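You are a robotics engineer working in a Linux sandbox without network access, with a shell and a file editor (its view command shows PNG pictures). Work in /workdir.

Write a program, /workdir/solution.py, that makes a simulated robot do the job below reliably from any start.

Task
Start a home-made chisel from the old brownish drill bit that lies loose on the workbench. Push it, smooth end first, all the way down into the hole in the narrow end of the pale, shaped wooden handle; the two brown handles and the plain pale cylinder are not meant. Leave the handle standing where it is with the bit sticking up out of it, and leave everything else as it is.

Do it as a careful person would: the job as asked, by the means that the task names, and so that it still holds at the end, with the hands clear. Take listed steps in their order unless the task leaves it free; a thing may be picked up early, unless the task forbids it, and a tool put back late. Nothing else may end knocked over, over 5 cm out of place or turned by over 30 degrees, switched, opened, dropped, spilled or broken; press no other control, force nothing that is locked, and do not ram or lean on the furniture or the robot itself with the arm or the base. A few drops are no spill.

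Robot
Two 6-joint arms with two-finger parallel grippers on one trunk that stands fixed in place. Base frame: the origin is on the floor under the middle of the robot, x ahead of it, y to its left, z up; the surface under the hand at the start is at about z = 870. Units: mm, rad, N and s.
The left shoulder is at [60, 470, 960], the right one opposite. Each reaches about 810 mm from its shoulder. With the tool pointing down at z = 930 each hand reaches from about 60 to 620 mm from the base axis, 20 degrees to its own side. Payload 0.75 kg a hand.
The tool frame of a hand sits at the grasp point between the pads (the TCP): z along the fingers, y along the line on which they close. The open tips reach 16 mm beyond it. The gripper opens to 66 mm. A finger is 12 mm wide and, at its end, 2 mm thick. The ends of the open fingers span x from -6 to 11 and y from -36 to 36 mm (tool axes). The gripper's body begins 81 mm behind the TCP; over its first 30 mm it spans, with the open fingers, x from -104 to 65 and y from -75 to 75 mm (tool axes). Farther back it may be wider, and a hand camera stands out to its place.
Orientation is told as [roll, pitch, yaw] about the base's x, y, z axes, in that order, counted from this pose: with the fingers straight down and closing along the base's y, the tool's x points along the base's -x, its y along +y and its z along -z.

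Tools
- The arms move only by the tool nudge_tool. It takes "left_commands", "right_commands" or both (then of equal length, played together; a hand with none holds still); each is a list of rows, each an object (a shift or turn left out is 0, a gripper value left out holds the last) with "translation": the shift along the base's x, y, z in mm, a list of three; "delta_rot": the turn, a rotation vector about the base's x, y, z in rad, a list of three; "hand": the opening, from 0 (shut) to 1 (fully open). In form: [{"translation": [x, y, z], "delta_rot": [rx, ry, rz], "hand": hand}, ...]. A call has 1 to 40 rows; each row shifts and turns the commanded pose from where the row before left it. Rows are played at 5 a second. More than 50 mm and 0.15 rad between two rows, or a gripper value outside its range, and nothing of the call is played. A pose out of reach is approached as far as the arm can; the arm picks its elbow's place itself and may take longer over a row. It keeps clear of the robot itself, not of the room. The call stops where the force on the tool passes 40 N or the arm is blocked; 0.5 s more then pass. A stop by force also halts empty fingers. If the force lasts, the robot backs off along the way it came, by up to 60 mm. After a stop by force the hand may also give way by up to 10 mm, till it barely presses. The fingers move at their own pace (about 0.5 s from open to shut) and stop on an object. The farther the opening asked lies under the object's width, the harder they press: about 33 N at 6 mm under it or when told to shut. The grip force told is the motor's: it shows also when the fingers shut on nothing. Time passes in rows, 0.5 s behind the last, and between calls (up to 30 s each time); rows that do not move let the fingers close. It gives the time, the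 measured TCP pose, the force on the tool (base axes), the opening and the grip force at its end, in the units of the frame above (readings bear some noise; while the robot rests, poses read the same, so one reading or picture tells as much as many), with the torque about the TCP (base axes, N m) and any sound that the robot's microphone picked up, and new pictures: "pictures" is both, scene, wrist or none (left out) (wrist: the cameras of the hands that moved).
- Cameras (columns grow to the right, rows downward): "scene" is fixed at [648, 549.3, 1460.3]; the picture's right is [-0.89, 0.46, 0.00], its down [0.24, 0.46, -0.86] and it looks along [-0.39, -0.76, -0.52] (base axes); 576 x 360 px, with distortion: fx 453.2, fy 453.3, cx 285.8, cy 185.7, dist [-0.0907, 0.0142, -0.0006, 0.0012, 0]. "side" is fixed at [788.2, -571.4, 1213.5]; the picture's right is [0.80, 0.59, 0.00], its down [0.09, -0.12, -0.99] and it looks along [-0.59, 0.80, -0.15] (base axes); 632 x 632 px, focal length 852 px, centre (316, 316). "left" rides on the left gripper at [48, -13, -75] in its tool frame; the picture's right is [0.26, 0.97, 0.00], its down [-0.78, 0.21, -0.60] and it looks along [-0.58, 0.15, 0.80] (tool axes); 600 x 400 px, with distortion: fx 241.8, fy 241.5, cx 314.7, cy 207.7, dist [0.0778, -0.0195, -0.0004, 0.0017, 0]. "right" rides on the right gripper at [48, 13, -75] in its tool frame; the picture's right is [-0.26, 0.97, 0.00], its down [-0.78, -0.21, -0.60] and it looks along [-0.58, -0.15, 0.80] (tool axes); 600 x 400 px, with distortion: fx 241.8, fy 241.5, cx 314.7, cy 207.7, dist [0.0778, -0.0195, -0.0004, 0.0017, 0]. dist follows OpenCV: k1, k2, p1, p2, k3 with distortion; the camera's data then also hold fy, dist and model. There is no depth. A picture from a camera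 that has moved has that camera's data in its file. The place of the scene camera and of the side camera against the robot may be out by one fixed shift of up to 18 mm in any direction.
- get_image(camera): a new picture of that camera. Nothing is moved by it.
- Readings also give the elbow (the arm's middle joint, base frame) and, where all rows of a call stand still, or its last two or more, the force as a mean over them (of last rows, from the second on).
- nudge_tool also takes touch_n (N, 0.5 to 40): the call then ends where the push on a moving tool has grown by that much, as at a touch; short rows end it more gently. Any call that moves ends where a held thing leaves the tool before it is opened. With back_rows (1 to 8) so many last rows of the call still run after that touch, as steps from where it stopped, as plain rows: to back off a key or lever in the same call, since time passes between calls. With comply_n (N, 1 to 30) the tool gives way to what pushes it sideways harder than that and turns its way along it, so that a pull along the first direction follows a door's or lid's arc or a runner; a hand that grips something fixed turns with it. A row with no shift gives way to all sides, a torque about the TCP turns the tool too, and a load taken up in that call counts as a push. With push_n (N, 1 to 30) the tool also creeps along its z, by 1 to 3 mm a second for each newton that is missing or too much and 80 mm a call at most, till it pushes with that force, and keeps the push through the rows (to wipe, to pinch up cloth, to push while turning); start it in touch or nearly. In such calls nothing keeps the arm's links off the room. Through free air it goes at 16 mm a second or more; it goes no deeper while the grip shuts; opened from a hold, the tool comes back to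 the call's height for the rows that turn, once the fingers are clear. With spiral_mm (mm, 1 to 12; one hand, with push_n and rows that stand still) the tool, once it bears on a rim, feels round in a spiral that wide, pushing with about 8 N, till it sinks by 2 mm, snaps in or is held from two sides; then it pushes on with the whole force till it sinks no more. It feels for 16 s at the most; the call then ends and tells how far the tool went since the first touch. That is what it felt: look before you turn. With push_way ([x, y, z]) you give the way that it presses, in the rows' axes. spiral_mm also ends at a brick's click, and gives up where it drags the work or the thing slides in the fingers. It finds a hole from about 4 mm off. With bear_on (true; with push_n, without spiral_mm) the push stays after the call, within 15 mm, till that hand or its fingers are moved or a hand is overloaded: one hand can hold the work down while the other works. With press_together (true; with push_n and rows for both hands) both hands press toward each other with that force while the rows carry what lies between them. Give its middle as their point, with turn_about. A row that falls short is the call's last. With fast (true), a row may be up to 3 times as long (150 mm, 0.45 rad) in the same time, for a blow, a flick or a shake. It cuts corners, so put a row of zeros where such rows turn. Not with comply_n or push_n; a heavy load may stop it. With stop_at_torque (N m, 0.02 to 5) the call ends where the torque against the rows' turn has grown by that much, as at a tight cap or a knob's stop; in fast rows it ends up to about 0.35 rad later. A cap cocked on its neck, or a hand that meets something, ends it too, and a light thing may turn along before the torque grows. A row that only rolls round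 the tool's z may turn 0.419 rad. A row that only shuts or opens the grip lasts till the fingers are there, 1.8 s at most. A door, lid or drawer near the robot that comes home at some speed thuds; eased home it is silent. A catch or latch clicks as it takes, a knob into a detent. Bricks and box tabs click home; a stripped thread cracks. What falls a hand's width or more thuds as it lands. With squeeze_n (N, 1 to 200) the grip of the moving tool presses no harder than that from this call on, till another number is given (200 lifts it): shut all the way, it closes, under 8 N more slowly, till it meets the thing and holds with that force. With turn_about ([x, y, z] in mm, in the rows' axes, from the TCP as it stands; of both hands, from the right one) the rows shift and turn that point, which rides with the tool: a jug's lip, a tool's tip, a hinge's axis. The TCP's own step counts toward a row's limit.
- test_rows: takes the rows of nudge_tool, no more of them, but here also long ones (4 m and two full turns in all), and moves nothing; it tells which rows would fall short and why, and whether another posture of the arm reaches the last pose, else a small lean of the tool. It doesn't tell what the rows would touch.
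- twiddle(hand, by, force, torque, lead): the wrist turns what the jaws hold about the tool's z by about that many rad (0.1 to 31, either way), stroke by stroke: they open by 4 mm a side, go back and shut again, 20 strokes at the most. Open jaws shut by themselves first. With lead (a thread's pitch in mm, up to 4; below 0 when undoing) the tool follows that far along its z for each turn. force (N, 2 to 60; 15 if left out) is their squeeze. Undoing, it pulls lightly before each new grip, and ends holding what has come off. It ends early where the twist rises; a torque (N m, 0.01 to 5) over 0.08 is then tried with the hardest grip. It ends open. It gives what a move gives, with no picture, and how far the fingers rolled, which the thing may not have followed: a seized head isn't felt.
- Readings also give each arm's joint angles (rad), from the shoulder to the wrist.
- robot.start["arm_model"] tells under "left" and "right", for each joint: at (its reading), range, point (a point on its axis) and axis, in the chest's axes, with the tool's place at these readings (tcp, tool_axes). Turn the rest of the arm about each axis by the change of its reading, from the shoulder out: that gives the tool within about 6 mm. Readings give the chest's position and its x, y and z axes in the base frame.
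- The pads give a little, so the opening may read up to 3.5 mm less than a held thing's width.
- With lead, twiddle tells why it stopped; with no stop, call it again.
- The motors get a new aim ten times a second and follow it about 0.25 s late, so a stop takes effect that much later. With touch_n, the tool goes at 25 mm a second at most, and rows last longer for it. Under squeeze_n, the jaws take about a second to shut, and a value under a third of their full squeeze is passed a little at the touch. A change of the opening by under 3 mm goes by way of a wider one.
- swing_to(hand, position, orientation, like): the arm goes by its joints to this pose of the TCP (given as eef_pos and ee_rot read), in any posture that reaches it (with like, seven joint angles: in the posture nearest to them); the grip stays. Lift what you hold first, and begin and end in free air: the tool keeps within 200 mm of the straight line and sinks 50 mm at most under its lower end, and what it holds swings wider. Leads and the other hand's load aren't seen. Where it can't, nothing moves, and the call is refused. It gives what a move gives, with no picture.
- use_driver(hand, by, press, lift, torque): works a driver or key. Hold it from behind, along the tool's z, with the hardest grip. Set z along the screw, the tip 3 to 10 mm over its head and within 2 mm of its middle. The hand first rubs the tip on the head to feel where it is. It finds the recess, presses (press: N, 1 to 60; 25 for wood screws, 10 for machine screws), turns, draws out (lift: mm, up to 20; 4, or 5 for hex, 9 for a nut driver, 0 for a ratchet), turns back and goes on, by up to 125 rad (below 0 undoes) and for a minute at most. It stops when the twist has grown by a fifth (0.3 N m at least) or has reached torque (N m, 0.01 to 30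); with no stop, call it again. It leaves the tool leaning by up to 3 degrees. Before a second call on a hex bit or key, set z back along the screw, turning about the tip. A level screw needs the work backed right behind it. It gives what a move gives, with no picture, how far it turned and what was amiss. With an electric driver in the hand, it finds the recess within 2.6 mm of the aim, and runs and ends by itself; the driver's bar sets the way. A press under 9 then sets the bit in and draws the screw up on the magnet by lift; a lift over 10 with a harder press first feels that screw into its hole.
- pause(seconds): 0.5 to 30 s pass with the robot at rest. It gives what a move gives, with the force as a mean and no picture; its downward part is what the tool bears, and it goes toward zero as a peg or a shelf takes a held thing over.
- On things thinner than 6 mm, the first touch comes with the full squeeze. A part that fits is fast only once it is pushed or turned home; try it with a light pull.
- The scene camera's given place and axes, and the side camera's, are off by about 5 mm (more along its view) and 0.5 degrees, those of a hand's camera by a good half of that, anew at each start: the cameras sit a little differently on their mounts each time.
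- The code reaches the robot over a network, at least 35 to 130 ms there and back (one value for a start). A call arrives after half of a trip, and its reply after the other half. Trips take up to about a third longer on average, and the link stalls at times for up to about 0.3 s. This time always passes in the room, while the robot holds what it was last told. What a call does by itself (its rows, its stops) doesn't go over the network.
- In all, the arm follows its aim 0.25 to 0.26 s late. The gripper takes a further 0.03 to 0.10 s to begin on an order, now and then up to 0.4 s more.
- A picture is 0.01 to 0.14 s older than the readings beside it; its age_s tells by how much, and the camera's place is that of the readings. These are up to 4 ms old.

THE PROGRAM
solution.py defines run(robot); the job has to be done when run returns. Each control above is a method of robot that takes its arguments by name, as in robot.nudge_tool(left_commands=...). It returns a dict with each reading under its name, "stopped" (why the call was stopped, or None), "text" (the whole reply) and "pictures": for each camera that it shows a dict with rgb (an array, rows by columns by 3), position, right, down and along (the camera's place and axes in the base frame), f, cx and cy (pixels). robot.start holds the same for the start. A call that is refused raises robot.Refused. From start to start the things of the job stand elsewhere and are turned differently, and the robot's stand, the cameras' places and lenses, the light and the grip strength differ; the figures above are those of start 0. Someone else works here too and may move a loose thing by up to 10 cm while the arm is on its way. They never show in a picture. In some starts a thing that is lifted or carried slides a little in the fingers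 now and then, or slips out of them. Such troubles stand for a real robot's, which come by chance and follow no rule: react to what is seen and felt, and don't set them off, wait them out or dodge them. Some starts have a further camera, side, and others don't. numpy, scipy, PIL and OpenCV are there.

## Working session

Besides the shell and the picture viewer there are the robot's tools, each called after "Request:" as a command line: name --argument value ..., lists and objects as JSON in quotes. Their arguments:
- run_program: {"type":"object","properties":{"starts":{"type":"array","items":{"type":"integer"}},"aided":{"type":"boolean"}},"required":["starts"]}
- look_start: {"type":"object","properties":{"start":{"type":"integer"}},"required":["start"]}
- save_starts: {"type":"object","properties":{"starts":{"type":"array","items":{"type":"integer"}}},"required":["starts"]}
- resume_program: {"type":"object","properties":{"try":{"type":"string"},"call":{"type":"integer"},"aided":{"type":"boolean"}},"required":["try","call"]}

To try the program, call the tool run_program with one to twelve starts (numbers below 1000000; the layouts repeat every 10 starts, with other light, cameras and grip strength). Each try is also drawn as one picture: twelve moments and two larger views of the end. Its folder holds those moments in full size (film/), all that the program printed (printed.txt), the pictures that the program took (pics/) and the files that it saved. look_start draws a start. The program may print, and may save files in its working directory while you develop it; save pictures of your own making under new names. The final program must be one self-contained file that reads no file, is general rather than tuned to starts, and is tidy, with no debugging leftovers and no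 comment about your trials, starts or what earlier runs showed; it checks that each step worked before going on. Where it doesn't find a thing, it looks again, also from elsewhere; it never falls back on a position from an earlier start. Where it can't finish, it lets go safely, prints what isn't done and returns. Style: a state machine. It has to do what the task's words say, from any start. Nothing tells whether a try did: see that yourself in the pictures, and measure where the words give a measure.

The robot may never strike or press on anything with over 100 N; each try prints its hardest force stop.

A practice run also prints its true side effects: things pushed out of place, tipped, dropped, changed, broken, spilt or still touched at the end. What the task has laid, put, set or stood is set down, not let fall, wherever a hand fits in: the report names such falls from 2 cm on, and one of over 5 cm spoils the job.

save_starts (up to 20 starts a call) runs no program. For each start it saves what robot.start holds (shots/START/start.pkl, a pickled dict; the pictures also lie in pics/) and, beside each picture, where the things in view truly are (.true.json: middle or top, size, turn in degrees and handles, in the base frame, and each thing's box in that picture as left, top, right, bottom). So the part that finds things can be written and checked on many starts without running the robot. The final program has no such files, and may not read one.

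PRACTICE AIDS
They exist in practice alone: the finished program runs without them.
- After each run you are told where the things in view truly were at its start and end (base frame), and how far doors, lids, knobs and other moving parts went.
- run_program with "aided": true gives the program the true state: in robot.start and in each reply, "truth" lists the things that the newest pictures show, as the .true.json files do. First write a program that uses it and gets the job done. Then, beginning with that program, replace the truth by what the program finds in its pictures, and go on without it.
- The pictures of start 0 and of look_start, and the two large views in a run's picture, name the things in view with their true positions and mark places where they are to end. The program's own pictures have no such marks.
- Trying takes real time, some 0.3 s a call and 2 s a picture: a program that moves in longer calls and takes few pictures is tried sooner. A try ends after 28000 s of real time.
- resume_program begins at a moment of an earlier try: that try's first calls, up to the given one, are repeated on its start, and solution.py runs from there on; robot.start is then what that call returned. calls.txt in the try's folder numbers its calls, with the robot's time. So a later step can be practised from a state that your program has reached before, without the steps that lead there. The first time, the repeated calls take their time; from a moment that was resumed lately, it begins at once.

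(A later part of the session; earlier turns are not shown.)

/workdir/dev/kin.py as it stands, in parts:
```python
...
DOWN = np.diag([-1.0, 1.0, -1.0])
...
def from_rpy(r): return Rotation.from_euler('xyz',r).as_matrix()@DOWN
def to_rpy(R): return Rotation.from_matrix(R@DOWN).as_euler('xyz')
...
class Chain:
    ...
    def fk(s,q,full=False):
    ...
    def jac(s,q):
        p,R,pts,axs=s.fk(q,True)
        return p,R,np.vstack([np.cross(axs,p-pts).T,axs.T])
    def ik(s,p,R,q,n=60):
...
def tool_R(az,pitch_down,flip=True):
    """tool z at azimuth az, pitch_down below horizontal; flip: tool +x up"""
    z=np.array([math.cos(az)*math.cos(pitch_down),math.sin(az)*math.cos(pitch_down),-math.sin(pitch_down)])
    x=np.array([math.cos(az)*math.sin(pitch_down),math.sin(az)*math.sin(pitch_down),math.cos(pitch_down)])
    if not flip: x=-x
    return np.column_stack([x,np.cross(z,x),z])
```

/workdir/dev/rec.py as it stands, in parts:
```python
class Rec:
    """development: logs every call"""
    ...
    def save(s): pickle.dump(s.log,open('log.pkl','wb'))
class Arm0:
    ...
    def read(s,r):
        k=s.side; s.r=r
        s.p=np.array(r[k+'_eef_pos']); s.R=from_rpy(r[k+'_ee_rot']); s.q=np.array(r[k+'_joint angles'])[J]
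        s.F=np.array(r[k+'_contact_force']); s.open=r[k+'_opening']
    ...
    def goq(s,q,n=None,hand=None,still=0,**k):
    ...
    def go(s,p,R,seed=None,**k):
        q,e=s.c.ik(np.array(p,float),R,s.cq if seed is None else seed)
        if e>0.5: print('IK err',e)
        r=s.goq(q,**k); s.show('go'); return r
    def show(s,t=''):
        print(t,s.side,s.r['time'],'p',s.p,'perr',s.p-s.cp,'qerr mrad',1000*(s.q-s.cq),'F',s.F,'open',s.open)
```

Request:
run_program --starts '[0]' --aided true

```text
start 0: the program ran to its end; ended at 104 s after 103 calls; force stops 0; side effects: none; picture: runs/003_start0/film.png
truly, at the start (base frame, mm): old drill bit middle [371.0, 70.0, 874.0], turned -27.0 degrees; ash chisel handle bore top [555.0, -50.0, 970.0], turned -90.0 degrees; cherry chisel handle middle [560.0, -130.0, 940.0], turned -90.0 degrees; walnut chisel handle middle [560.0, 30.0, 940.0], turned -90.0 degrees; ash chisel handle middle [555.0, -50.0, 940.0], turned -90.0 degrees; brass ferrule middle [545.0, 120.0, 877.0], turned -90.0 degrees; copper ferrule middle [540.0, 170.0, 877.0], turned -90.0 degrees; right eye shield middle [670.0, 115.0, 1099.0], turned to -0.0 degrees (shut 0.0, open 70.0); boring jig thumbscrew middle [581.0, -310.0, 1004.0], turned to 0.0 degrees (shut 0.0, open 900.0); thick drill bit middle [565.0, 288.0, 939.0], turned 124.0 degrees; medium drill bit middle [565.0, 330.0, 936.0], turned 93.0 degrees; boring jig shoe middle [637.0, -310.0, 1004.0], slid to 0.0 (shut 0.0, open 5.0)
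truly, at the end (base frame, mm): old drill bit middle [371.0, 70.0, 874.0], turned -27.0 degrees; ash chisel handle bore top [555.0, -50.0, 970.0], turned -90.0 degrees; cherry chisel handle middle [560.0, -130.0, 940.0], turned -90.0 degrees; ash chisel handle middle [555.0, -50.0, 940.0], turned -90.0 degrees; boring jig thumbscrew middle [581.0, -310.0, 1004.0], turned to 0.0 degrees (shut 0.0, open 900.0); walnut chisel handle middle [560.0, 30.0, 940.0], turned -90.0 degrees; spare handle blank middle [670.0, -50.0, 940.0], turned -90.0 degrees; boring jig shoe middle [637.0, -310.0, 1004.0], slid to 0.0 (shut 0.0, open 5.0); right eye shield middle [670.0, 115.0, 1099.0], turned to -0.0 degrees (shut 0.0, open 70.0); foam wax pad middle [680.0, -135.0, 883.0]; drill press chuck middle [660.0, -310.0, 1293.0], turned to 0.0 degrees (shut 0.0, open 360.0); lid middle [810.0, -145.0, 1080.0], turned -90.0 degrees; brass ferrule middle [545.0, 120.0, 877.0], turned -90.0 degrees; water bottle middle [810.0, -145.0, 976.0], turned -90.0 degrees; drill press feed lever middle [710.0, -218.0, 1410.0], turned to -0.0 degrees (shut 0.0, open 130.0); drill press quill middle [660.0, -310.0, 1398.0], slid to -0.0 (shut 0.0, open 86.0)
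truly, parts that move: right eye shield turns from 0 (shut) to 70 (open) degrees: -0 at the start, -0 to -0 on the way, -0 at the end; boring jig thumbscrew turns from 0 (shut) to 900 (open) degrees: 0 at the start, 0 to 0 on the way, 0 at the end; boring jig shoe slides from 0 (shut) to 5 (open) mm: 0 at the start, 0 to 0 on the way, 0 at the end; drill press chuck turns from 0 (shut) to 360 (open) degrees: 0 at the start, 0 to 0 on the way, 0 at the end; drill press quill slides from 0 (shut) to 86 (open) mm: -0 at the start, -0 to -0 on the way, -0 at the end; grinder switch turns from -15 (shut) to 15 (open) degrees: -15 at the start, -15 to -15 on the way, -15 at the end; drill press feed lever turns from 0 (shut) to 130 (open) degrees: -0 at the start, -0 to -0 on the way, -0 at the end
en 65.9
j5 20 left 89.1 p [ 496.9 -124.1 1114. ] perr [-48.1 -79.1   4. ] qerr mrad [ -10.14   77.44 -240.53 -518.52  573.53  497.31] F [-5.5  2.7  0. ] open 65.9
j5 30 left 90.0 p [ 497.8 -123.8 1116.5] perr [-47.2 -78.8   6.5] qerr mrad [ -10.14   77.44 -240.53 -484.52  561.53  455.31] F [ 5.4 -3.2 -0.3] open 65.9
j5 40 left 90.8 p [ 497.5 -124.  1117. ] perr [-47.5 -79.    7. ] qerr mrad [ -10.14   77.44 -240.53 -457.52  559.53  431.31] F [ 3.4 -3.2 -1.7] open 65.9
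j5 30 left 91.6 p [ 496.9 -124.4 1117.4] perr [-48.1 -79.4   7.4] qerr mrad [ -10.14   77.44 -240.53 -424.52  559.53  401.31] F [11.7 -7.4 -2.3] open 65.9
j5 20 left 92.5 p [ 498.2 -123.6 1115.6] perr [-46.8 -78.6   5.6] qerr mrad [ -10.14   77.44 -240.53 -522.52  561.53  502.31] F [-3.1  0.3 -1.5] open 65.9
j5 10 left 93.4 p [ 498.4 -123.3 1115.5] perr [-46.6 -78.3   5.5] qerr mrad [ -10.14   77.44 -240.53 -541.52  561.53  519.31] F [-0.1  0.  -1.2] open 65.9
j5 0 left 94.2 p [ 498.3 -122.8 1113. ] perr [-46.7 -77.8   3. ] qerr mrad [ -10.14   77.44 -240.53 -606.52  573.53  590.31] F [-9.8  5.2 -2.9] open 65.9
j5 -10 left 95.0 p [ 497.8 -123.2 1112.7] perr [-47.2 -78.2   2.7] qerr mrad [ -10.14   77.44 -242.53 -604.52  578.53  579.31] F [-10.5   4.8  -2.7] open 65.9
j5 -20 left 95.8 p [ 497.3 -123.4 1112.6] perr [-47.7 -78.4   2.6] qerr mrad [ -10.14   77.44 -244.53 -609.52  585.53  591.31] F [-13.5   7.7  -3.8] open 65.9
j5 -30 left 96.7 p [ 499.1 -122.  1111.9] perr [-45.9 -77.    1.9] qerr mrad [ -10.14   77.44 -246.53 -702.52  587.53  686.31] F [-12.5   9.1  -4.6] open 65.9
j5 -40 left 97.5 p [ 498.1 -122.5 1113.9] perr [-46.9 -77.5   3.9] qerr mrad [ -10.14   77.44 -254.53 -709.52  601.53  695.31] F [-13.7   8.7  -4.1] open 65.9
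j5 -30 left 98.3 p [ 497.8 -122.7 1114.4] perr [-47.2 -77.7   4.4] qerr mrad [ -10.14   77.44 -256.53 -693.52  601.53  676.31] F [-12.3   8.   -1.4] open 65.9
j5 -20 left 99.3 p [ 497.3 -123.6 1117.1] perr [-47.7 -78.6   7.1] qerr mrad [ -10.14   77.44 -256.53 -630.52  592.53  606.31] F [ 2.2 -1.4  0.9] open 65.9
j5 -10 left 100.1 p [ 498.1 -123.2 1117.1] perr [-46.9 -78.2   7.1] qerr mrad [ -10.14   77.44 -256.53 -663.52  589.53  640.31] F [0.1 0.4 0.9] open 65.9
j5 0 left 101.2 p [ 497.6 -123.8 1119. ] perr [-47.4 -78.8   9. ] qerr mrad [ -10.14   77.44 -256.53 -607.52  584.53  581.31] F [ 4.  -2.2  1. ] open 65.9
go right 103.6 p [ 437.3 -170.2 1090.6] perr [-2.7 -5.2  0.6] qerr mrad [-11.05  -4.86  -0.61  16.99  25.34  -4.72] F [-15.1 -11.1  -8.6] open 65.8
```

```bash
cd /workdir; ls runs/003_start0 runs/003_start0/pics | grep -v json; cut -c1-170 runs/003_start0/printed.txt | sed -n '1,10p'
```

```text
runs/003_start0:
calls.txt
film
film.png
log.pkl
pics
printed.txt
solution.py

runs/003_start0/pics:
000_left.png
000_right.png
000_scene.png
000_side.png
002_left.png
002_scene.png
003_left.png
003_scene.png
005_left.png
005_scene.png
006_left.png
006_scene.png
118_right.png
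118_scene.png
go right 2.8 p [ 333.7 -329.1 1149.9] perr [ 3.7  0.9 -0.1] qerr mrad [ -7.86  23.67 -25.58   8.66  17.57  -3.21] F [13.6  8.1 11.8] open 65.8
IK err 107.36026500251602
go left 7.2 p [ 357.6   77.4 1006.5] perr [-2.43  2.42  6.5 ] qerr mrad [  7.46  -2.65 -16.51 -16.64  30.21  -0.33] F [ 2.8 -4.9  7.3] open 65.9
IK err 107.37102465836202
go left 8.5 p [358.7  76.5 946.8] perr [-1.33  1.52  6.8 ] qerr mrad [  7.46   0.37 -22.92 -16.65  38.6    5.67] F [ 2.2 -3.5  6.7] open 65.9
IK err 108.3577434544428
go left 11.0 p [ 351.6   86.7 1132.8] perr [-0.47  1.34  2.25] qerr mrad [   8.02   55.76 -110.12  -24.03   80.18   -1.33] F [-14.2  21.2 -15.8] open 65.9
go left 15.6 p [ 435.7  -93.2 1145.1] perr [-44.3 -83.2  -4.9] qerr mrad [ -15.43   77.73 -209.91 -916.89  574.71  878.56] F [ 18.  -18.9   2. ] open 65.9
go left 17.1 p [ 492.3 -121.5 1127.5] perr [-52.7 -76.5  17.5] qerr mrad [  -3.14   49.44 -228.53 -613.52  568.53  592.31] F [-20.6  11.7   0.6] open 65.9
j0 10 left 18.0 p [ 492.5 -123.1 1127.5] perr [-48.62 -74.48  17.5 ] qerr mrad [ -10.64   56.44 -242.53 -616.52  578.53  595.31] F [-20.7  13.4   1.5] open 65.9
```

View /workdir/runs/003_start0/film.png

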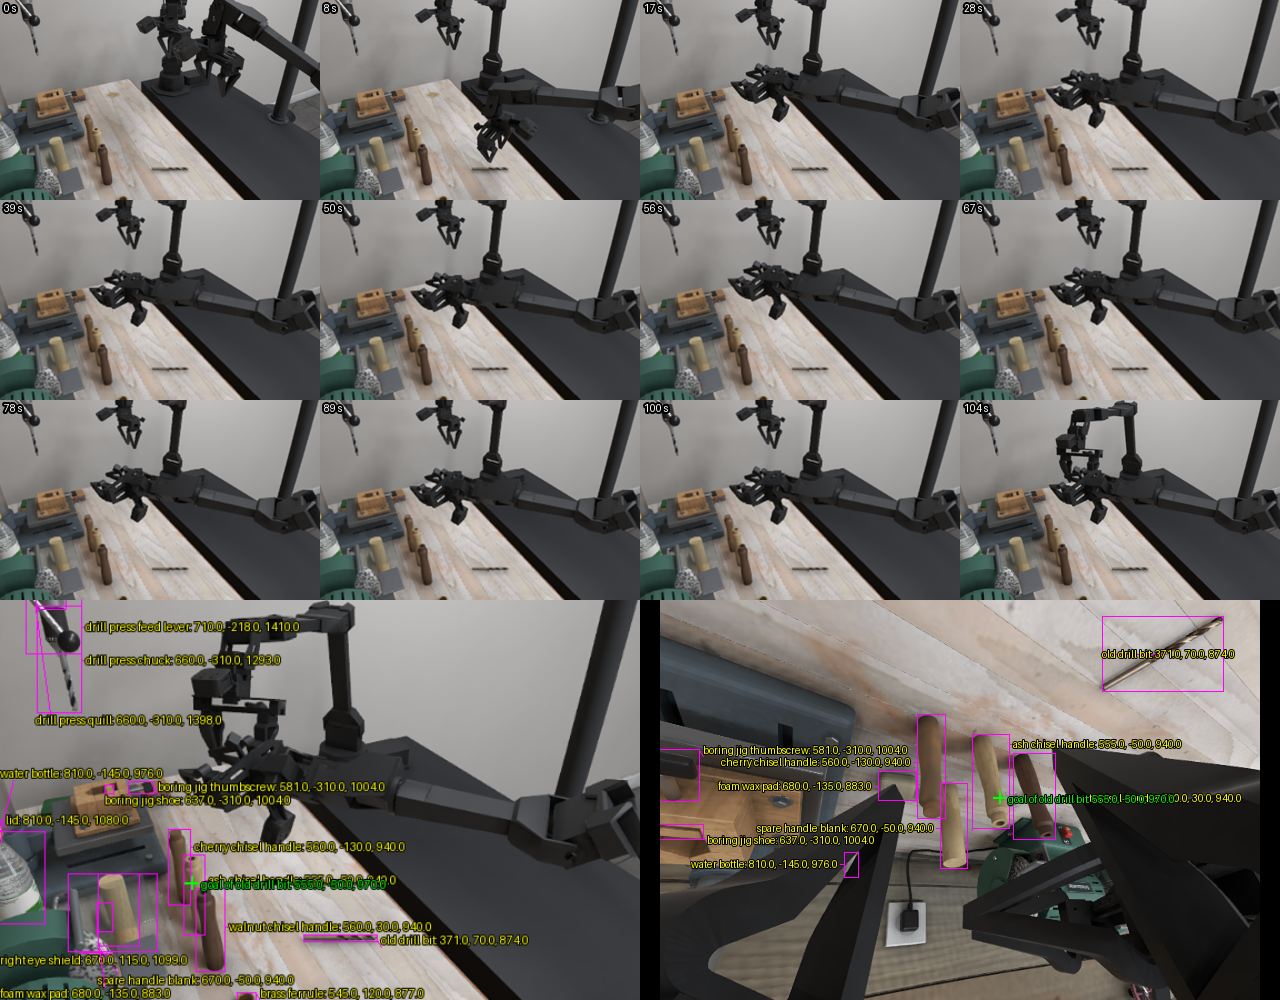

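```bash
cd /workdir; python3 -c "
import pickle
L=pickle.load(open('runs/003_start0/log.pkl','rb'))
base=set(L[0][2])
for i in (1,2,3,4,5,6,7,8):
    n,k,r,t=L[i]
    print(i,n,len(k.get('left_commands',[])),r['left_joint angles'],t[1].round(3),{a:r[a] for a in r if a not in base and a not in('truth',)})
print(L[5][2]['text'])
"
```

```text
1 nudge_tool 0 [1.047, 0.33, 0.0, 0.791, 0.0, 2.032, 1.045] [ 0.479 -0.143  1.429  0.     1.856  0.478] {"right joints allow a turn about the tool's z of": [2.443, -3.491]}
2 nudge_tool 18 [0.929, 0.496, 0.0, 1.04, -0.017, 1.616, 3.054] [ 0.922  0.499  1.057 -0.     1.586  3.054] {"left joints allow a turn about the tool's z of": [6.109, 0.0]}
3 nudge_tool 3 [0.929, 0.518, 0.0, 1.203, -0.017, 1.436, 3.06] [ 0.922  0.518  1.226 -0.     1.397  3.054] {"left joints allow a turn about the tool's z of": [6.109, 0.0]}
4 nudge_tool 9 [0.937, 0.606, 0.0, 0.405, -0.044, 2.093, 3.053] [ 0.929  0.55   0.515 -0.02   2.013  3.054] {"left joints allow a turn about the tool's z of": [6.109, 0.0]}
5 nudge_tool 22 [0.979, 0.438, 0.0, 1.236, 0.223, 0.052, 2.936] [ 0.994  0.36   1.446  1.14  -0.523  2.057] {'left hand out of reach, approached as far as the arm can': 'row 18 (row 18: joint 6 at its end (1 is at the shoulder); short by 10.0 mm and 0.07 rad)', "left joints allow a turn about the tool's z of": [6.283, -0.349]}
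6 nudge_tool 4 [0.923, 0.679, 0.0, 0.906, 0.532, 0.124, 2.627] [ 0.926  0.63   1.135  1.146 -0.445  2.035] {"left joints allow a turn about the tool's z of": [5.76, -0.524]}
7 nudge_tool 1 [0.923, 0.686, 0.0, 0.892, 0.529, 0.134, 2.63] [ 0.934  0.63   1.135  1.146 -0.445  2.035] {"left joints allow a turn about the tool's z of": [5.76, -0.524]}
8 nudge_tool 1 [0.93, 0.689, 0.0, 0.885, 0.531, 0.134, 2.623] [ 0.941  0.63   1.135  1.146 -0.445  2.035] {"left joints allow a turn about the tool's z of": [5.76, -0.524]}
time: 15.6
left_eef_pos: [435.7, -93.2, 1145.1]
left_ee_rot: [0.127, 1.416, 2.279]
left_contact_force: [18.0, -18.9, 2.0]
left_ft_torque: [0.35, 0.31, -0.09]
left_opening: 65.9
left_finger_force: 0.0
left_joint angles: [0.979, 0.438, 0.0, 1.236, 0.223, 0.052, 2.936]
left_elbow: [162.0, 318.5, 1204.7]
left hand out of reach, approached as far as the arm can: row 18 (row 18: joint 6 at its end (1 is at the shoulder); short by 10.0 mm and 0.07 rad)
right_eef_pos: [332.8, -330.4, 1149.5]
right_ee_rot: [0.0, 0.018, -0.004]
right_contact_force: [7.9, 4.6, 4.9]
right_ft_torque: [-0.16, 0.15, -0.09]
right_opening: 65.8
right_finger_force: 0.0
right_joint angles: [0.468, -0.124, 0.0, 1.41, 0.009, 1.873, 0.473]
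right_elbow: [81.0, -459.4, 1265.2]
left joints allow a turn about the tool's z of: [6.283, -0.349]
chest position: [0.1, -0.2, 960.0]
chest axes: [[1.0, 0.0, 0.0], [0.0, 1.0, 0.0], [0.0, 0.0, 1.0]]
```

```bash
cd /workdir; python3 -c "
import cv2,numpy as np
a=cv2.imread('runs/003_start0/pics/003_left.png'); b=cv2.imread('runs/003_start0/pics/118_right.png')
s=cv2.imread('shots/0/pics/000_side.png')[440:632,400:600]
s=cv2.resize(s,None,fx=3,fy=3,interpolation=cv2.INTER_CUBIC)[:400]
c=cv2.resize(b[130:263,240:440],(600,400),interpolation=cv2.INTER_CUBIC)
cv2.imwrite('view/a.png',np.vstack([np.hstack([a,b]),np.hstack([s,c])]))
"
```

```text
(no output)
```

View /workdir/view/a.png

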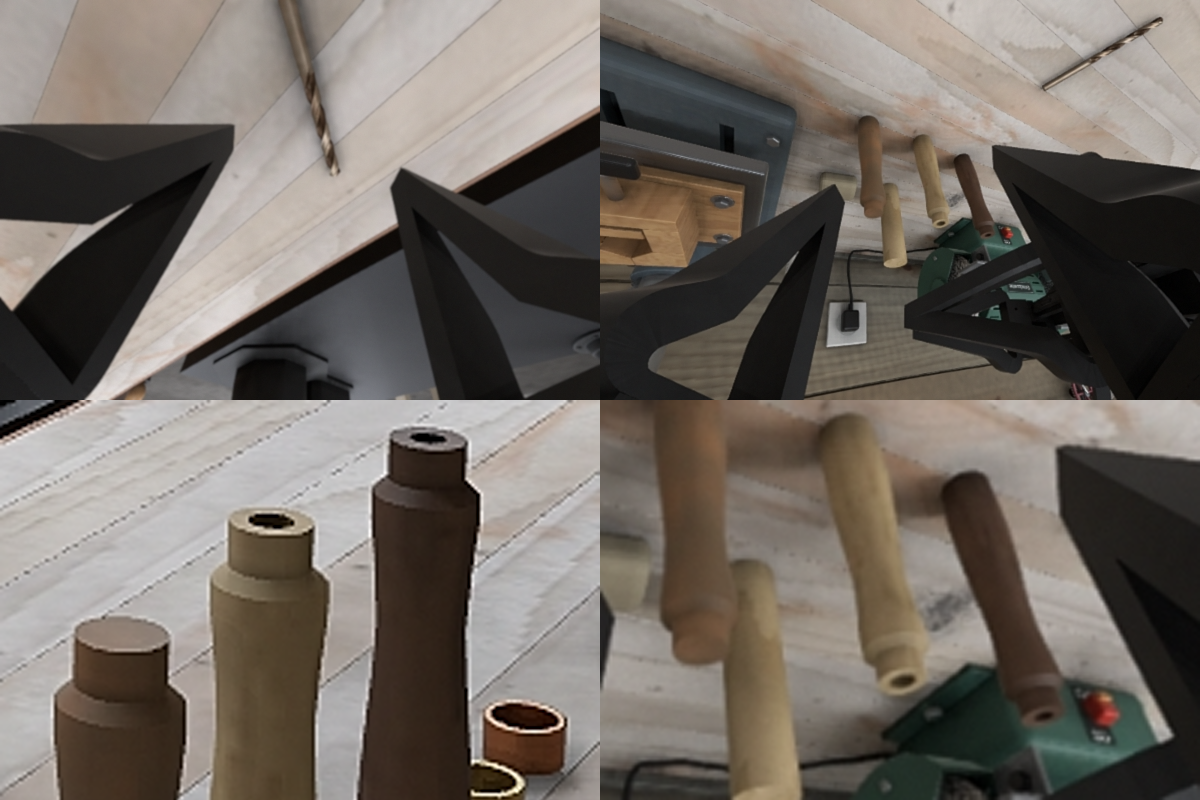

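```bash
cd /workdir; cat >> dev/rec.py <<'E'
    def swing(s,p,R,seed):
        q,e=s.c.ik(np.array(p,float),R,seed)
        if e>0.5: print('IK err',e)
        p,R=s.c.fk(q)
        s.robot.tag=(s.side,q.copy())
        r=s.robot.swing_to(hand=s.side,position=p.tolist(),orientation=to_rpy(R).tolist(),like=np.insert(q,2,0).tolist())
        s.read(r); s.cp,s.cR,s.cq=p,R,q; s.show('swing'); return r
E
cat > dev/e3.py <<'E'
def run(robot):
    robot=Rec(robot)
    try: body(robot)
    finally: robot.save()
def body(robot):
    L=Arm0(robot,'left'); Rr=Arm0(robot,'right')
    Rr.swing([330,-330,1150],DOWN,Rr.q)
    R=tool_R(np.radians(-28),0)
    r=L.swing([480,-10,1150],R,seed=np.radians([50,30,70,70,-25,110]))
    L.goq(L.cq,n=1,pictures='wrist'); L.show('zero')
    L.go([545,-45,1100],R,hand=8/66,pictures='wrist')
    q0=L.cq.copy()
    for j in range(6):
        for d in (1,2,3,4,2,1,0,-1,-2,-3,-4,-2,-1,0):
            q=q0.copy(); q[j]+=d/1000*(6,8,10,15,15,15)[j]
            L.goq(q,n=1,pictures='wrist' if (j in (0,1,2,4) and d in (4,2,0,-2,-4)) else 'none')
            L.show(f'j{j} {d}')
E
cat dev/kin.py dev/rec.py dev/e3.py > solution.py
```

```text
(no output)
```

Request:
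run_program --starts '[0]' --aided true

```text
start 0: the program ran to its end; ended at 79 s after 88 calls; force stops 0; side effects: none; picture: runs/004_start0/film.png
truly, at the start (base frame, mm): old drill bit middle [371.0, 70.0, 874.0], turned -27.0 degrees; ash chisel handle bore top [555.0, -50.0, 970.0], turned -90.0 degrees; cherry chisel handle middle [560.0, -130.0, 940.0], turned -90.0 degrees; walnut chisel handle middle [560.0, 30.0, 940.0], turned -90.0 degrees; ash chisel handle middle [555.0, -50.0, 940.0], turned -90.0 degrees; brass ferrule middle [545.0, 120.0, 877.0], turned -90.0 degrees; copper ferrule middle [540.0, 170.0, 877.0], turned -90.0 degrees; right eye shield middle [670.0, 115.0, 1099.0], turned to -0.0 degrees (shut 0.0, open 70.0); boring jig thumbscrew middle [581.0, -310.0, 1004.0], turned to 0.0 degrees (shut 0.0, open 900.0); thick drill bit middle [565.0, 288.0, 939.0], turned 124.0 degrees; medium drill bit middle [565.0, 330.0, 936.0], turned 93.0 degrees; boring jig shoe middle [637.0, -310.0, 1004.0], slid to 0.0 (shut 0.0, open 5.0)
truly, at the end (base frame, mm): old drill bit middle [371.0, 70.0, 874.0], turned -27.0 degrees; ash chisel handle bore top [555.0, -50.0, 970.0], turned -90.0 degrees; ash chisel handle middle [555.0, -50.0, 940.0], turned -90.0 degrees; cherry chisel handle middle [560.0, -130.0, 940.0], turned -90.0 degrees; walnut chisel handle middle [560.0, 30.0, 940.0], turned -90.0 degrees; spare handle blank middle [670.0, -50.0, 940.0], turned -90.0 degrees; right eye shield middle [670.0, 115.0, 1099.0], turned to -0.0 degrees (shut 0.0, open 70.0); foam wax pad middle [680.0, -135.0, 883.0]; brass ferrule middle [545.0, 120.0, 877.0], turned -90.0 degrees; lid middle [810.0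, -145.0, 1080.0], turned -90.0 degrees; boring jig thumbscrew middle [581.0, -310.0, 1004.0], turned to 0.0 degrees (shut 0.0, open 900.0); copper ferrule middle [540.0, 170.0, 877.0], turned -90.0 degrees; boring jig shoe middle [637.0, -310.0, 1004.0], slid to 0.0 (shut 0.0, open 5.0); water bottle middle [810.0, -145.0, 976.0], turned -90.0 degrees; grinding wheels middle [760.0, 250.0, 1020.0], turned to 0.0 degrees (shut 0.0, open 360.0); drill press chuck middle [660.0, -310.0, 1293.0], turned to 0.0 degrees (shut 0.0, open 360.0)
truly, parts that move: right eye shield turns from 0 (shut) to 70 (open) degrees: -0 at the start, -0 to -0 on the way, -0 at the end; boring jig thumbscrew turns from 0 (shut) to 900 (open) degrees: 0 at the start, 0 to 0 on the way, 0 at the end; boring jig shoe slides from 0 (shut) to 5 (open) mm: 0 at the start, 0 to 0 on the way, 0 at the end; drill press chuck turns from 0 (shut) to 360 (open) degrees: 0 at the start, 0 to 0 on the way, 0 at the end; drill press quill slides from 0 (shut) to 86 (open) mm: -0 at the start, -0 to -0 on the way, -0 at the end; grinding wheels turns from 0 (shut) to 360 (open) degrees: 0 at the start, 0 to 0 on the way, 0 at the end; grinder switch turns from -15 (shut) to 15 (open) degrees: -15 at the start, -15 to -15 on the way, -15 at the end
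03] qerr mrad [ 0.67 22.83  4.18  4.03  4.36  0.64] F [-1.5  2.6  0.8] open 8.8
j4 -2 left 65.8 p [ 549.2  -42.2 1084.8] perr [  1.76  -1.98 -17.87] qerr mrad [ 0.67 22.83  4.18  6.03 -0.64 -1.36] F [-0.2 -0.4  0.2] open 8.8
j4 -1 left 66.7 p [ 548.   -44.  1083.6] perr [  1.76  -1.38 -17.73] qerr mrad [ 0.67 22.83  2.18 10.03 -5.64 -5.36] F [-2.2  1.8  0.4] open 8.8
j4 0 left 67.5 p [ 546.8  -46.3 1082.6] perr [  1.8  -1.3 -17.4] qerr mrad [ 0.67 22.83  2.18  4.03 -4.64 -3.36] F [-2.2  1.8  0.3] open 8.8
j5 1 left 68.4 p [ 546.8  -46.4 1082.7] perr [  1.8  -1.4 -17.3] qerr mrad [ 0.67 22.83  2.18  4.03 -4.64 -4.36] F [-8.9 11.9 -0.6] open 8.8
j5 2 left 69.2 p [ 546.8  -46.6 1082.9] perr [  1.8  -1.6 -17.1] qerr mrad [ 0.67 22.83  2.18  4.03 -4.64 -0.36] F [-1.  3.  2.] open 8.8
j5 3 left 70.0 p [ 546.8  -46.4 1082.5] perr [  1.8  -1.4 -17.5] qerr mrad [ 0.67 22.83  2.18  8.03 -4.64 -8.36] F [-4.   6.1 -0.4] open 8.8
j5 4 left 70.9 p [ 546.2  -47.3 1081.6] perr [  1.2  -2.3 -18.4] qerr mrad [  0.67  22.83   2.18  17.03   0.36 -19.36] F [-1.2  0.7 -0.2] open 8.8
j5 2 left 71.7 p [ 546.1  -47.7 1082.8] perr [  1.1  -2.7 -17.2] qerr mrad [ 0.67 22.83  2.18  1.03  0.36  6.64] F [ 1.6 -2.1  0.8] open 8.8
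j5 1 left 72.5 p [ 546.   -47.7 1082.9] perr [  1.   -2.7 -17.1] qerr mrad [ 0.67 22.83  2.18 -2.97  0.36  9.64] F [ 2.  -3.4  1. ] open 8.8
j5 0 left 73.4 p [ 545.9  -47.9 1083.2] perr [  0.9  -2.9 -16.8] qerr mrad [ 0.67 22.83  2.18 -7.97  2.36 17.64] F [ 2.7 -5.3  2.4] open 8.8
j5 -1 left 74.2 p [ 546.1  -48.  1082.4] perr [  1.1  -3.  -17.6] qerr mrad [ 0.67 22.83  2.18 -0.97  2.36  2.64] F [ 1.2 -4.1  0.8] open 8.8
j5 -2 left 75.0 p [ 546.   -48.2 1082.8] perr [  1.   -3.2 -17.2] qerr mrad [ 0.67 22.83  4.18 -5.97  2.36 17.64] F [ 1.9 -4.  -0.3] open 8.8
j5 -3 left 76.0 p [ 546.3  -47.7 1082.8] perr [  1.3  -2.7 -17.2] qerr mrad [ 0.67 22.83  4.18 -3.97  0.36 10.64] F [-0.7  0.9  0.7] open 8.8
j5 -4 left 76.9 p [ 545.9  -47.8 1082.9] perr [  0.9  -2.8 -17.1] qerr mrad [  0.67  22.83   4.18 -10.97   0.36  16.64] F [ 2.4 -4.3  1.5] open 8.8
j5 -2 left 77.7 p [ 546.1  -47.7 1081.8] perr [  1.1  -2.7 -18.2] qerr mrad [ 0.67 22.83  4.18 -0.97  2.36 -3.36] F [ 0.1 -2.3 -0.1] open 8.8
j5 -1 left 78.5 p [ 546.1  -47.7 1081.7] perr [  1.1  -2.7 -18.3] qerr mrad [ 0.67 22.83  4.18 -0.97  2.36 -0.36] F [ 0.9 -3.3  0.3] open 8.8
j5 0 left 79.4 p [ 546.1  -47.7 1081.6] perr [  1.1  -2.7 -18.4] qerr mrad [ 0.67 22.83  4.18 -0.97  2.36  0.64] F [ 1.7 -2.1  1.3] open 8.8
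```

```bash
cd /workdir; head -4 runs/004_start0/printed.txt | cut -c1-200; cat > dev/a3.py <<'E'
from kin import *
import sys
L=pickle.load(open('../runs/004_start0/log.pkl','rb'))
c=Chain(L[0][2],'left')
q0=L[4][3][1]
for n,k,r,t in L[2:]:
    q=np.array(r['left_joint angles'])[J]; qc=t[1]
    p=np.array(r['left_eef_pos']);R=from_rpy(r['left_ee_rot'])
    q2,_=c.ik(p,R,q)
    _,_,Jm=c.jac(q); Jm=Jm.copy(); Jm[:3]/=1000
    tau=Jm.T@np.r_[r['left_contact_force'],r['left_ft_torque']]
    print('cmd',(1000*(qc-q0)).round().astype(int),'q',(1000*(q-q0)).round().astype(int),'qik',(1000*(q2-q0)).round(1)[:3],'tau',tau.round(2), 'pic' if r['pictures'] else '')
E
cd dev; python3 a3.py | head -78; cd ..;  python3 -c "
import cv2,numpy as np,glob
f=sorted(glob.glob('runs/004_start0/pics/*left.png'))
cv2.imwrite('view/a.png',np.hstack([cv2.imread(f[1]),cv2.imread(f[2])]))
"
```

```text
swing right 1.5 p [ 334.2 -326.2 1142.1] perr [ 4.2  3.8 -7.9] qerr mrad [ 3.14 30.67 -6.58  1.66  4.57  3.79] F [13.6  8.4 11.2] open 65.8
swing left 5.2 p [ 478.3  -13.1 1147.5] perr [-1.7 -3.1 -2.5] qerr mrad [ 3.1   3.58 -4.56  7.77  8.54 -3.48] F [ 1.7 -1.8  5. ] open 65.9
zero left 6.1 p [ 478.5  -13.  1147. ] perr [-1.5 -3.  -3. ] qerr mrad [ 3.1   3.58 -2.56  7.77  8.54 -3.48] F [ 1.3 -0.4  5.4] open 65.9
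go left 7.5 p [ 543.   -43.9 1086.8] perr [ -2.    1.1 -13.2] qerr mrad [ 2.67  1.83 25.18 -2.97 -8.64  5.64] F [-14.9  16.7   0.1] open 8.8
cmd [  70 -278  295   33  -69  -21] q [  73 -274  290   41  -61  -24] qik [  73.3 -273.6  292.4] tau [ 0.35 -2.59 -2.39 -0.56  0.15 -0.02] 
cmd [  70 -278  295   33  -69  -21] q [  73 -274  292   41  -61  -24] qik [  72.5 -273.8  293.1] tau [-0.03 -3.06 -2.44 -0.57 -0.05 -0.05] pic
cmd [0 0 0 0 0 0] q [ 3  2 25 -3 -9  6] qik [ 2.9  1.3 28.5] tau [-0.81 -3.04  1.49  0.48 -1.76  0.08] pic
cmd [6 0 0 0 0 0] q [ 3  5 21 -3 -2  8] qik [ 2.8  5.6 21.6] tau [-2.15 -3.09  1.7   0.4  -2.14 -0.07] 
cmd [12  0  0  0  0  0] q [10  5 20 -4 -2 13] qik [10.2  5.2 20.9] tau [-1.21 -2.67  0.46  0.25 -1.05  0.06] pic
cmd [18  0  0  0  0  0] q [17  7 18 -3 -3 11] qik [16.6  5.7 20.1] tau [-2.45 -3.17  1.43  0.34 -1.49 -0.08] 
cmd [24  0  0  0  0  0] q [20  7 16  4 -2  2] qik [20.4  7.  17.5] tau [-1.21 -1.9   1.42  0.31 -1.43 -0.05] pic
cmd [12  0  0  0  0  0] q [17  7 14 -4 -2  8] qik [17.3  8.4 15.7] tau [-1.3  -3.13  0.61  0.18 -1.21 -0.03] pic
cmd [6 0 0 0 0 0] q [ 8  9 14 -3  2  8] qik [ 9.2  8.2 15.5] tau [ 0.16 -2.21  0.61  0.19 -1.08  0.06] 
cmd [0 0 0 0 0 0] q [  3   9  13  13   2 -15] qik [ 2.5  7.9 14.5] tau [-0.49 -1.55  2.32  0.44 -1.44 -0.06] pic
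cmd [-6  0  0  0  0  0] q [-1  9 11 10  2 -6] qik [-1.7  8.9 10. ] tau [-0.94 -3.03  1.    0.37 -1.25  0.08] 
cmd [-12   0   0   0   0   0] q [-8  9 11  6  2 -5] qik [-7.7  8.3 10.8] tau [-0.6  -2.06  0.33  0.06 -0.96 -0.04] pic
cmd [-18   0   0   0   0   0] q [-15   9   9  -4   2  11] qik [-14.7   7.8  12.7] tau [ 0.32 -2.76 -0.41  0.05 -0.34  0.12] 
cmd [-24   0   0   0   0   0] q [-22   9   9  -6   2   9] qik [-23.4   8.1  12. ] tau [-1.21 -2.6   0.3   0.19 -1.32  0.03] pic
cmd [-12   0   0   0   0   0] q [-16   9   9  -1   2   8] qik [-17.5   8.7  10.6] tau [-1.25 -2.31  0.82  0.31 -1.33  0.05] pic
cmd [-6  0  0  0  0  0] q [-9  9  9  6  2 -5] qik [-9.2 10.   9.7] tau [-2.48 -3.07  1.47  0.37 -1.95 -0.07] 
cmd [0 0 0 0 0 0] q [-1 11  7 10  2 -6] qik [-1.7  8.9 10.2] tau [-0.42 -2.54 -0.19 -0.05 -0.84 -0.05] pic
cmd [0 8 0 0 0 0] q [-1 16  7  8  2 -5] qik [-1.5 15.   9.6] tau [-0.82 -3.11  0.45  0.1  -1.34 -0.05] 
cmd [ 0 16  0  0  0  0] q [-1 21  7 10  2 -5] qik [-1.2 20.9  7.3] tau [-0.77 -3.48 -0.57 -0.11 -1.06 -0.06] pic
cmd [ 0 24  0  0  0  0] q [ -1  32   7  11   2 -10] qik [-1.2 30.4  8.8] tau [-1.52 -3.59  0.5   0.15 -1.59 -0.05] 
cmd [ 0 32  0  0  0  0] q [ -1  39   6  11   2 -12] qik [-1.4 38.7  7.2] tau [-0.44 -3.74  0.6   0.12 -1.65 -0.05] pic
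cmd [ 0 16  0  0  0  0] q [-1 39  6  8  2 -1] qik [-0.9 39.2  6. ] tau [ 0.47 -0.92 -0.71 -0.06  0.15  0.09] pic
cmd [0 8 0 0 0 0] q [-1 39  6 10  2 -8] qik [-0.7 39.3  5.9] tau [-0.15  2.03  1.16  0.19  0.22 -0.  ] 
cmd [0 0 0 0 0 0] q [-1 39  6 10  2 -8] qik [-1.  37.3  8.7] tau [0.19 3.02 1.4  0.23 0.63 0.01] pic
cmd [ 0 -8  0  0  0  0] q [-1 39  6  4  2  1] qik [-0.7 37.8  6.5] tau [0.47 4.17 1.22 0.16 1.15 0.  ] 
cmd [  0 -16   0   0   0   0] q [-1 39  6  3  2  2] qik [-0.7 36.8  6.9] tau [0.8  5.11 2.02 0.38 1.29 0.08] pic
cmd [  0 -24   0   0   0   0] q [-1 32  6  8  2 -6] qik [-0.9 31.2  5.2] tau [1.13 5.46 1.74 0.25 1.26 0.01] 
cmd [  0 -32   0   0   0   0] q [-1 21  6  4  2 -3] qik [-1.  20.3  7.1] tau [1.13 5.88 0.92 0.11 1.86 0.03] pic
cmd [  0 -16   0   0   0   0] q [ -1  21   7 -10   2  15] qik [-0.5 20.2  7.3] tau [ 1.87  2.79 -1.24 -0.31  1.78  0.05] pic
cmd [ 0 -8  0  0  0  0] q [-1 21  7 -4  2  8] qik [ 0.1 19.7 10.1] tau [ 0.72  2.58 -0.19 -0.16  0.74 -0.06] 
cmd [0 0 0 0 0 0] q [-1 19  9 -3  2  6] qik [-0.4 19.2 11.3] tau [ 0.55  0.37 -0.61 -0.2   0.32 -0.04] pic
cmd [ 0  0 10  0  0  0] q [-1 19  9  3  2  1] qik [-0.4 19.5 11.1] tau [ 0.72 -0.81 -2.46 -0.47  0.48  0.03] 
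cmd [ 0  0 20  0  0  0] q [-1 19 20 -8  2  9] qik [-0.9 19.5 21.2] tau [ 0.36 -0.83 -2.22 -0.38  0.67  0.04] pic
cmd [ 0  0 30  0  0  0] q [-1 21 30 -3  2  2] qik [-0.4 19.9 30.8] tau [ 0.49 -0.43 -1.99 -0.33  0.36  0.06] 
cmd [ 0  0 40  0  0  0] q [-1 21 37  4  2  2] qik [-0.7 18.5 40.5] tau [ 0.35  0.16 -1.52 -0.35  0.33 -0.02] pic
cmd [ 0  0 20  0  0  0] q [-1 21 35  4  2  1] qik [-0.1 21.1 35.3] tau [-0.79 -0.5   1.92  0.48 -0.61  0.07] pic
cmd [ 0  0 10  0  0  0] q [-1 21 28 -1  2  4] qik [-0.5 19.1 30.4] tau [-0.85  0.01  1.92  0.52 -0.71  0.1 ] 
cmd [0 0 0 0 0 0] q [-1 21 14  4  2 -3] qik [-0.9 19.1 18. ] tau [-0.39 -0.09  2.25  0.53 -0.74  0.07] pic
cmd [  0   0 -10   0   0   0] q [-1 21  4  4  2 -5] qik [ 0.1 19.8  5.3] tau [-0.65 -0.84  1.99  0.53 -0.86  0.09] 
cmd [  0   0 -20   0   0   0] q [-1 21 -7  4  2 -5] qik [-0.4 19.7 -4.2] tau [-0.59 -1.15  1.92  0.48 -0.89  0.06] pic
cmd [  0   0 -30   0   0   0] q [  1  21 -17   4   2  -6] qik [ -0.2  19.8 -15.8] tau [-1.12 -1.17  1.86  0.45 -1.04  0.01] 
cmd [  0   0 -40   0   0   0] q [  1  21 -20  -1   2   4] qik [ -0.3  19.9 -19.2] tau [-0.43 -0.84  1.69  0.45 -0.69  0.09] pic
cmd [  0   0 -20   0   0   0] q [  1  21 -22   4   2  -1] qik [ -0.2  19.8 -20.5] tau [ 0.63  0.06 -1.25 -0.36  0.39 -0.07] pic
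cmd [  0   0 -10   0   0   0] q [  1  21 -17  15   2 -13] qik [ -0.4  19.8 -16.5] tau [-0.33  0.01 -1.6  -0.33  0.13 -0.04] 
cmd [0 0 0 0 0 0] q [ 1 21 -1  4  2 -1] qik [ 0.3 21.2 -1.3] tau [ 0.44 -1.24 -2.51 -0.42  0.38  0.06] pic
cmd [ 0  0  0 15  0  0] q [ 1 21  0 20  2 -3] qik [ 0.5 20.9  1.3] tau [-1.35 -0.58  0.24  0.04 -0.2  -0.06] 
cmd [ 0  0  0 30  0  0] q [ 1 21  0 27  0  1] qik [-0.1 20.7  1.8] tau [ 0.3  -0.64 -1.44 -0.39 -0.07 -0.1 ] 
cmd [ 0  0  0 45  0  0] q [ 1 21  2 29  0 18] qik [ 0.2 21.6  1.2] tau [ 0.61 -0.77 -1.98 -0.34  0.18  0.06] 
cmd [ 0  0  0 60  0  0] q [ 1 21  2 64  0 -5] qik [ 0.4 20.7  2.4] tau [-0.3  -1.16 -0.32 -0.11 -0.17 -0.06] 
cmd [ 0  0  0 30  0  0] q [ 1 21  2 31  0  6] qik [-0.1 19.9  4.2] tau [ 1.1  -0.79 -1.7  -0.32  0.18  0.04] 
cmd [ 0  0  0 15  0  0] q [  1  21   2  29   0 -12] qik [-0.1 20.   5.3] tau [-0.47 -1.05  0.4   0.04 -0.44 -0.05] 
cmd [0 0 0 0 0 0] q [ 1 21  2 -1  0  6] qik [-0.5 20.7  3.5] tau [ 0.47 -0.78 -1.49 -0.24 -0.07  0.03] 
cmd [  0   0   0 -15   0   0] q [ 1 21  2 -6  0 -3] qik [-0.1 21.1  2.7] tau [ 0.1  -1.74 -1.24 -0.14 -0.11  0.08] 
cmd [  0   0   0 -30   0   0] q [  1  21   2 -27  -2   2] qik [ 0.1 20.9  4.3] tau [-0.61 -0.47 -1.6  -0.18  0.5   0.09] 
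cmd [  0   0   0 -45   0   0] q [  1  21   2 -34  -2  -5] qik [-0.1 20.6  5.4] tau [ 0.21 -1.05 -0.49 -0.   -0.45  0.06] 
cmd [  0   0   0 -60   0   0] q [  1  21   4 -60   0   2] qik [ 0.3 20.6  4.9] tau [ 0.4   0.23 -1.4  -0.24  0.81  0.05] 
cmd [  0   0   0 -30   0   0] q [  1  21   4 -24   0  -8] qik [ 0.5 21.4  3.1] tau [-0.53 -0.63 -1.02 -0.27  0.03 -0.1 ] 
cmd [  0   0   0 -15   0   0] q [  1  21   4 -10   2  -1] qik [ 0.3 21.1  3.8] tau [ 0.67 -0.4  -0.1  -0.04 -0.22  0.01] 
cmd [0 0 0 0 0 0] q [ 1 21  4  1  2  1] qik [-0.5 20.4  5.3] tau [-0.38 -0.32 -0.24  0.07 -0.15  0.07] 
cmd [ 0  0  0  0 15  0] q [ 1 21  4  8  9 -5] qik [ 0.1 21.2  5.1] tau [-0.21 -1.26 -0.11  0.07 -0.7   0.05] 
cmd [ 0  0  0  0 30  0] q [ 1 21  4 10 25 -8] qik [ 0.  20.8  5.9] tau [-0.47 -1.38 -0.07  0.06 -0.84  0.03] pic
cmd [ 0  0  0  0 45  0] q [  1  21   4  10  37 -10] qik [-0.5 21.3  4.4] tau [-1.2   0.01  1.44  0.29 -0.91 -0.04] 
cmd [ 0  0  0  0 60  0] q [  1  21   2  17  52 -17] qik [ 0.5 21.2  4.1] tau [-0.14 -0.9   0.63  0.23 -0.72  0.09] pic
cmd [ 0  0  0  0 30  0] q [ 1 21  2 10 40 -3] qik [ 1.  22.2  2.7] tau [-0.28 -0.65  0.44  0.03  0.01 -0.05] pic
cmd [ 0  0  0  0 15  0] q [ 1 21  2  3 25  6] qik [ 1.2 21.7  2.9] tau [-0.08 -0.02 -0.78 -0.22  0.46 -0.08] 
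cmd [0 0 0 0 0 0] q [ 1 21  2 -3 11  9] qik [-0.  20.5  6.3] tau [ 0.63 -0.07 -1.16 -0.18  0.79  0.08] pic
cmd [  0   0   0   0 -15   0] q [  1  21   4   3 -12  -5] qik [ 0.5 20.5  6.2] tau [-0.25 -0.89 -0.53 -0.02  0.17  0.07] 
cmd [  0   0   0   0 -30   0] q [  1  21   4   6 -28  -1] qik [ 0.8 22.   4.7] tau [-1.64 -0.43  0.85  0.17 -0.43 -0.08] pic
cmd [  0   0   0   0 -45   0] q [  1  23   4  -4 -33   9] qik [ 0.3 21.8  4.4] tau [ 0.06 -0.92 -1.53 -0.21  0.55  0.11] 
cmd [  0   0   0   0 -60   0] q [  1  23   4   4 -56   1] qik [ 0.3 22.   4.2] tau [-0.16 -0.73  0.04  0.13  0.06  0.09] pic
cmd [  0   0   0   0 -30   0] q [  1  23   4   6 -31  -1] qik [-0.  22.4  3.6] tau [-0.02 -0.3  -0.29 -0.12 -0.33 -0.06] pic
cmd [  0   0   0   0 -15   0] q [  1  23   2  10 -21  -5] qik [ 0.8 22.2  4.1] tau [-0.15 -0.79 -0.15  0.1  -0.56  0.09] 
cmd [0 0 0 0 0 0] q [ 1 23  2  4 -5 -3] qik [ 0.4 21.9  4.6] tau [-0.13 -0.7  -0.09  0.09 -0.53  0.07] pic
cmd [ 0  0  0  0  0 15] q [ 1 23  2  4 -5 11] qik [-0.2 21.5  5.4] tau [-1.24 -1.4   1.39  0.35 -1.11 -0.01] 
cmd [ 0  0  0  0  0 30] q [ 1 23  2  4 -5 30] qik [ 0.  21.9  3.8] tau [-0.84 -1.71 -0.65 -0.01 -0.43  0.05] 
cmd [ 0  0  0  0  0 45] q [ 1 23  2  8 -5 37] qik [ 0.5 22.1  4.1] tau [-1.   -0.66  0.68  0.15 -0.71 -0.04] 
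cmd [ 0  0  0  0  0 60] q [ 1 23  2 17  0 41] qik [ 1.9 22.8  1.2] tau [ 0.18 -0.05  0.15 -0.06 -0.12 -0.07] 
cmd [ 0  0  0  0  0 30] q [ 1 23  2  1  0 37] qik [ 1.3 22.7  2.3] tau [ 0.16 -0.26 -0.6  -0.1   0.09  0.03] 
```

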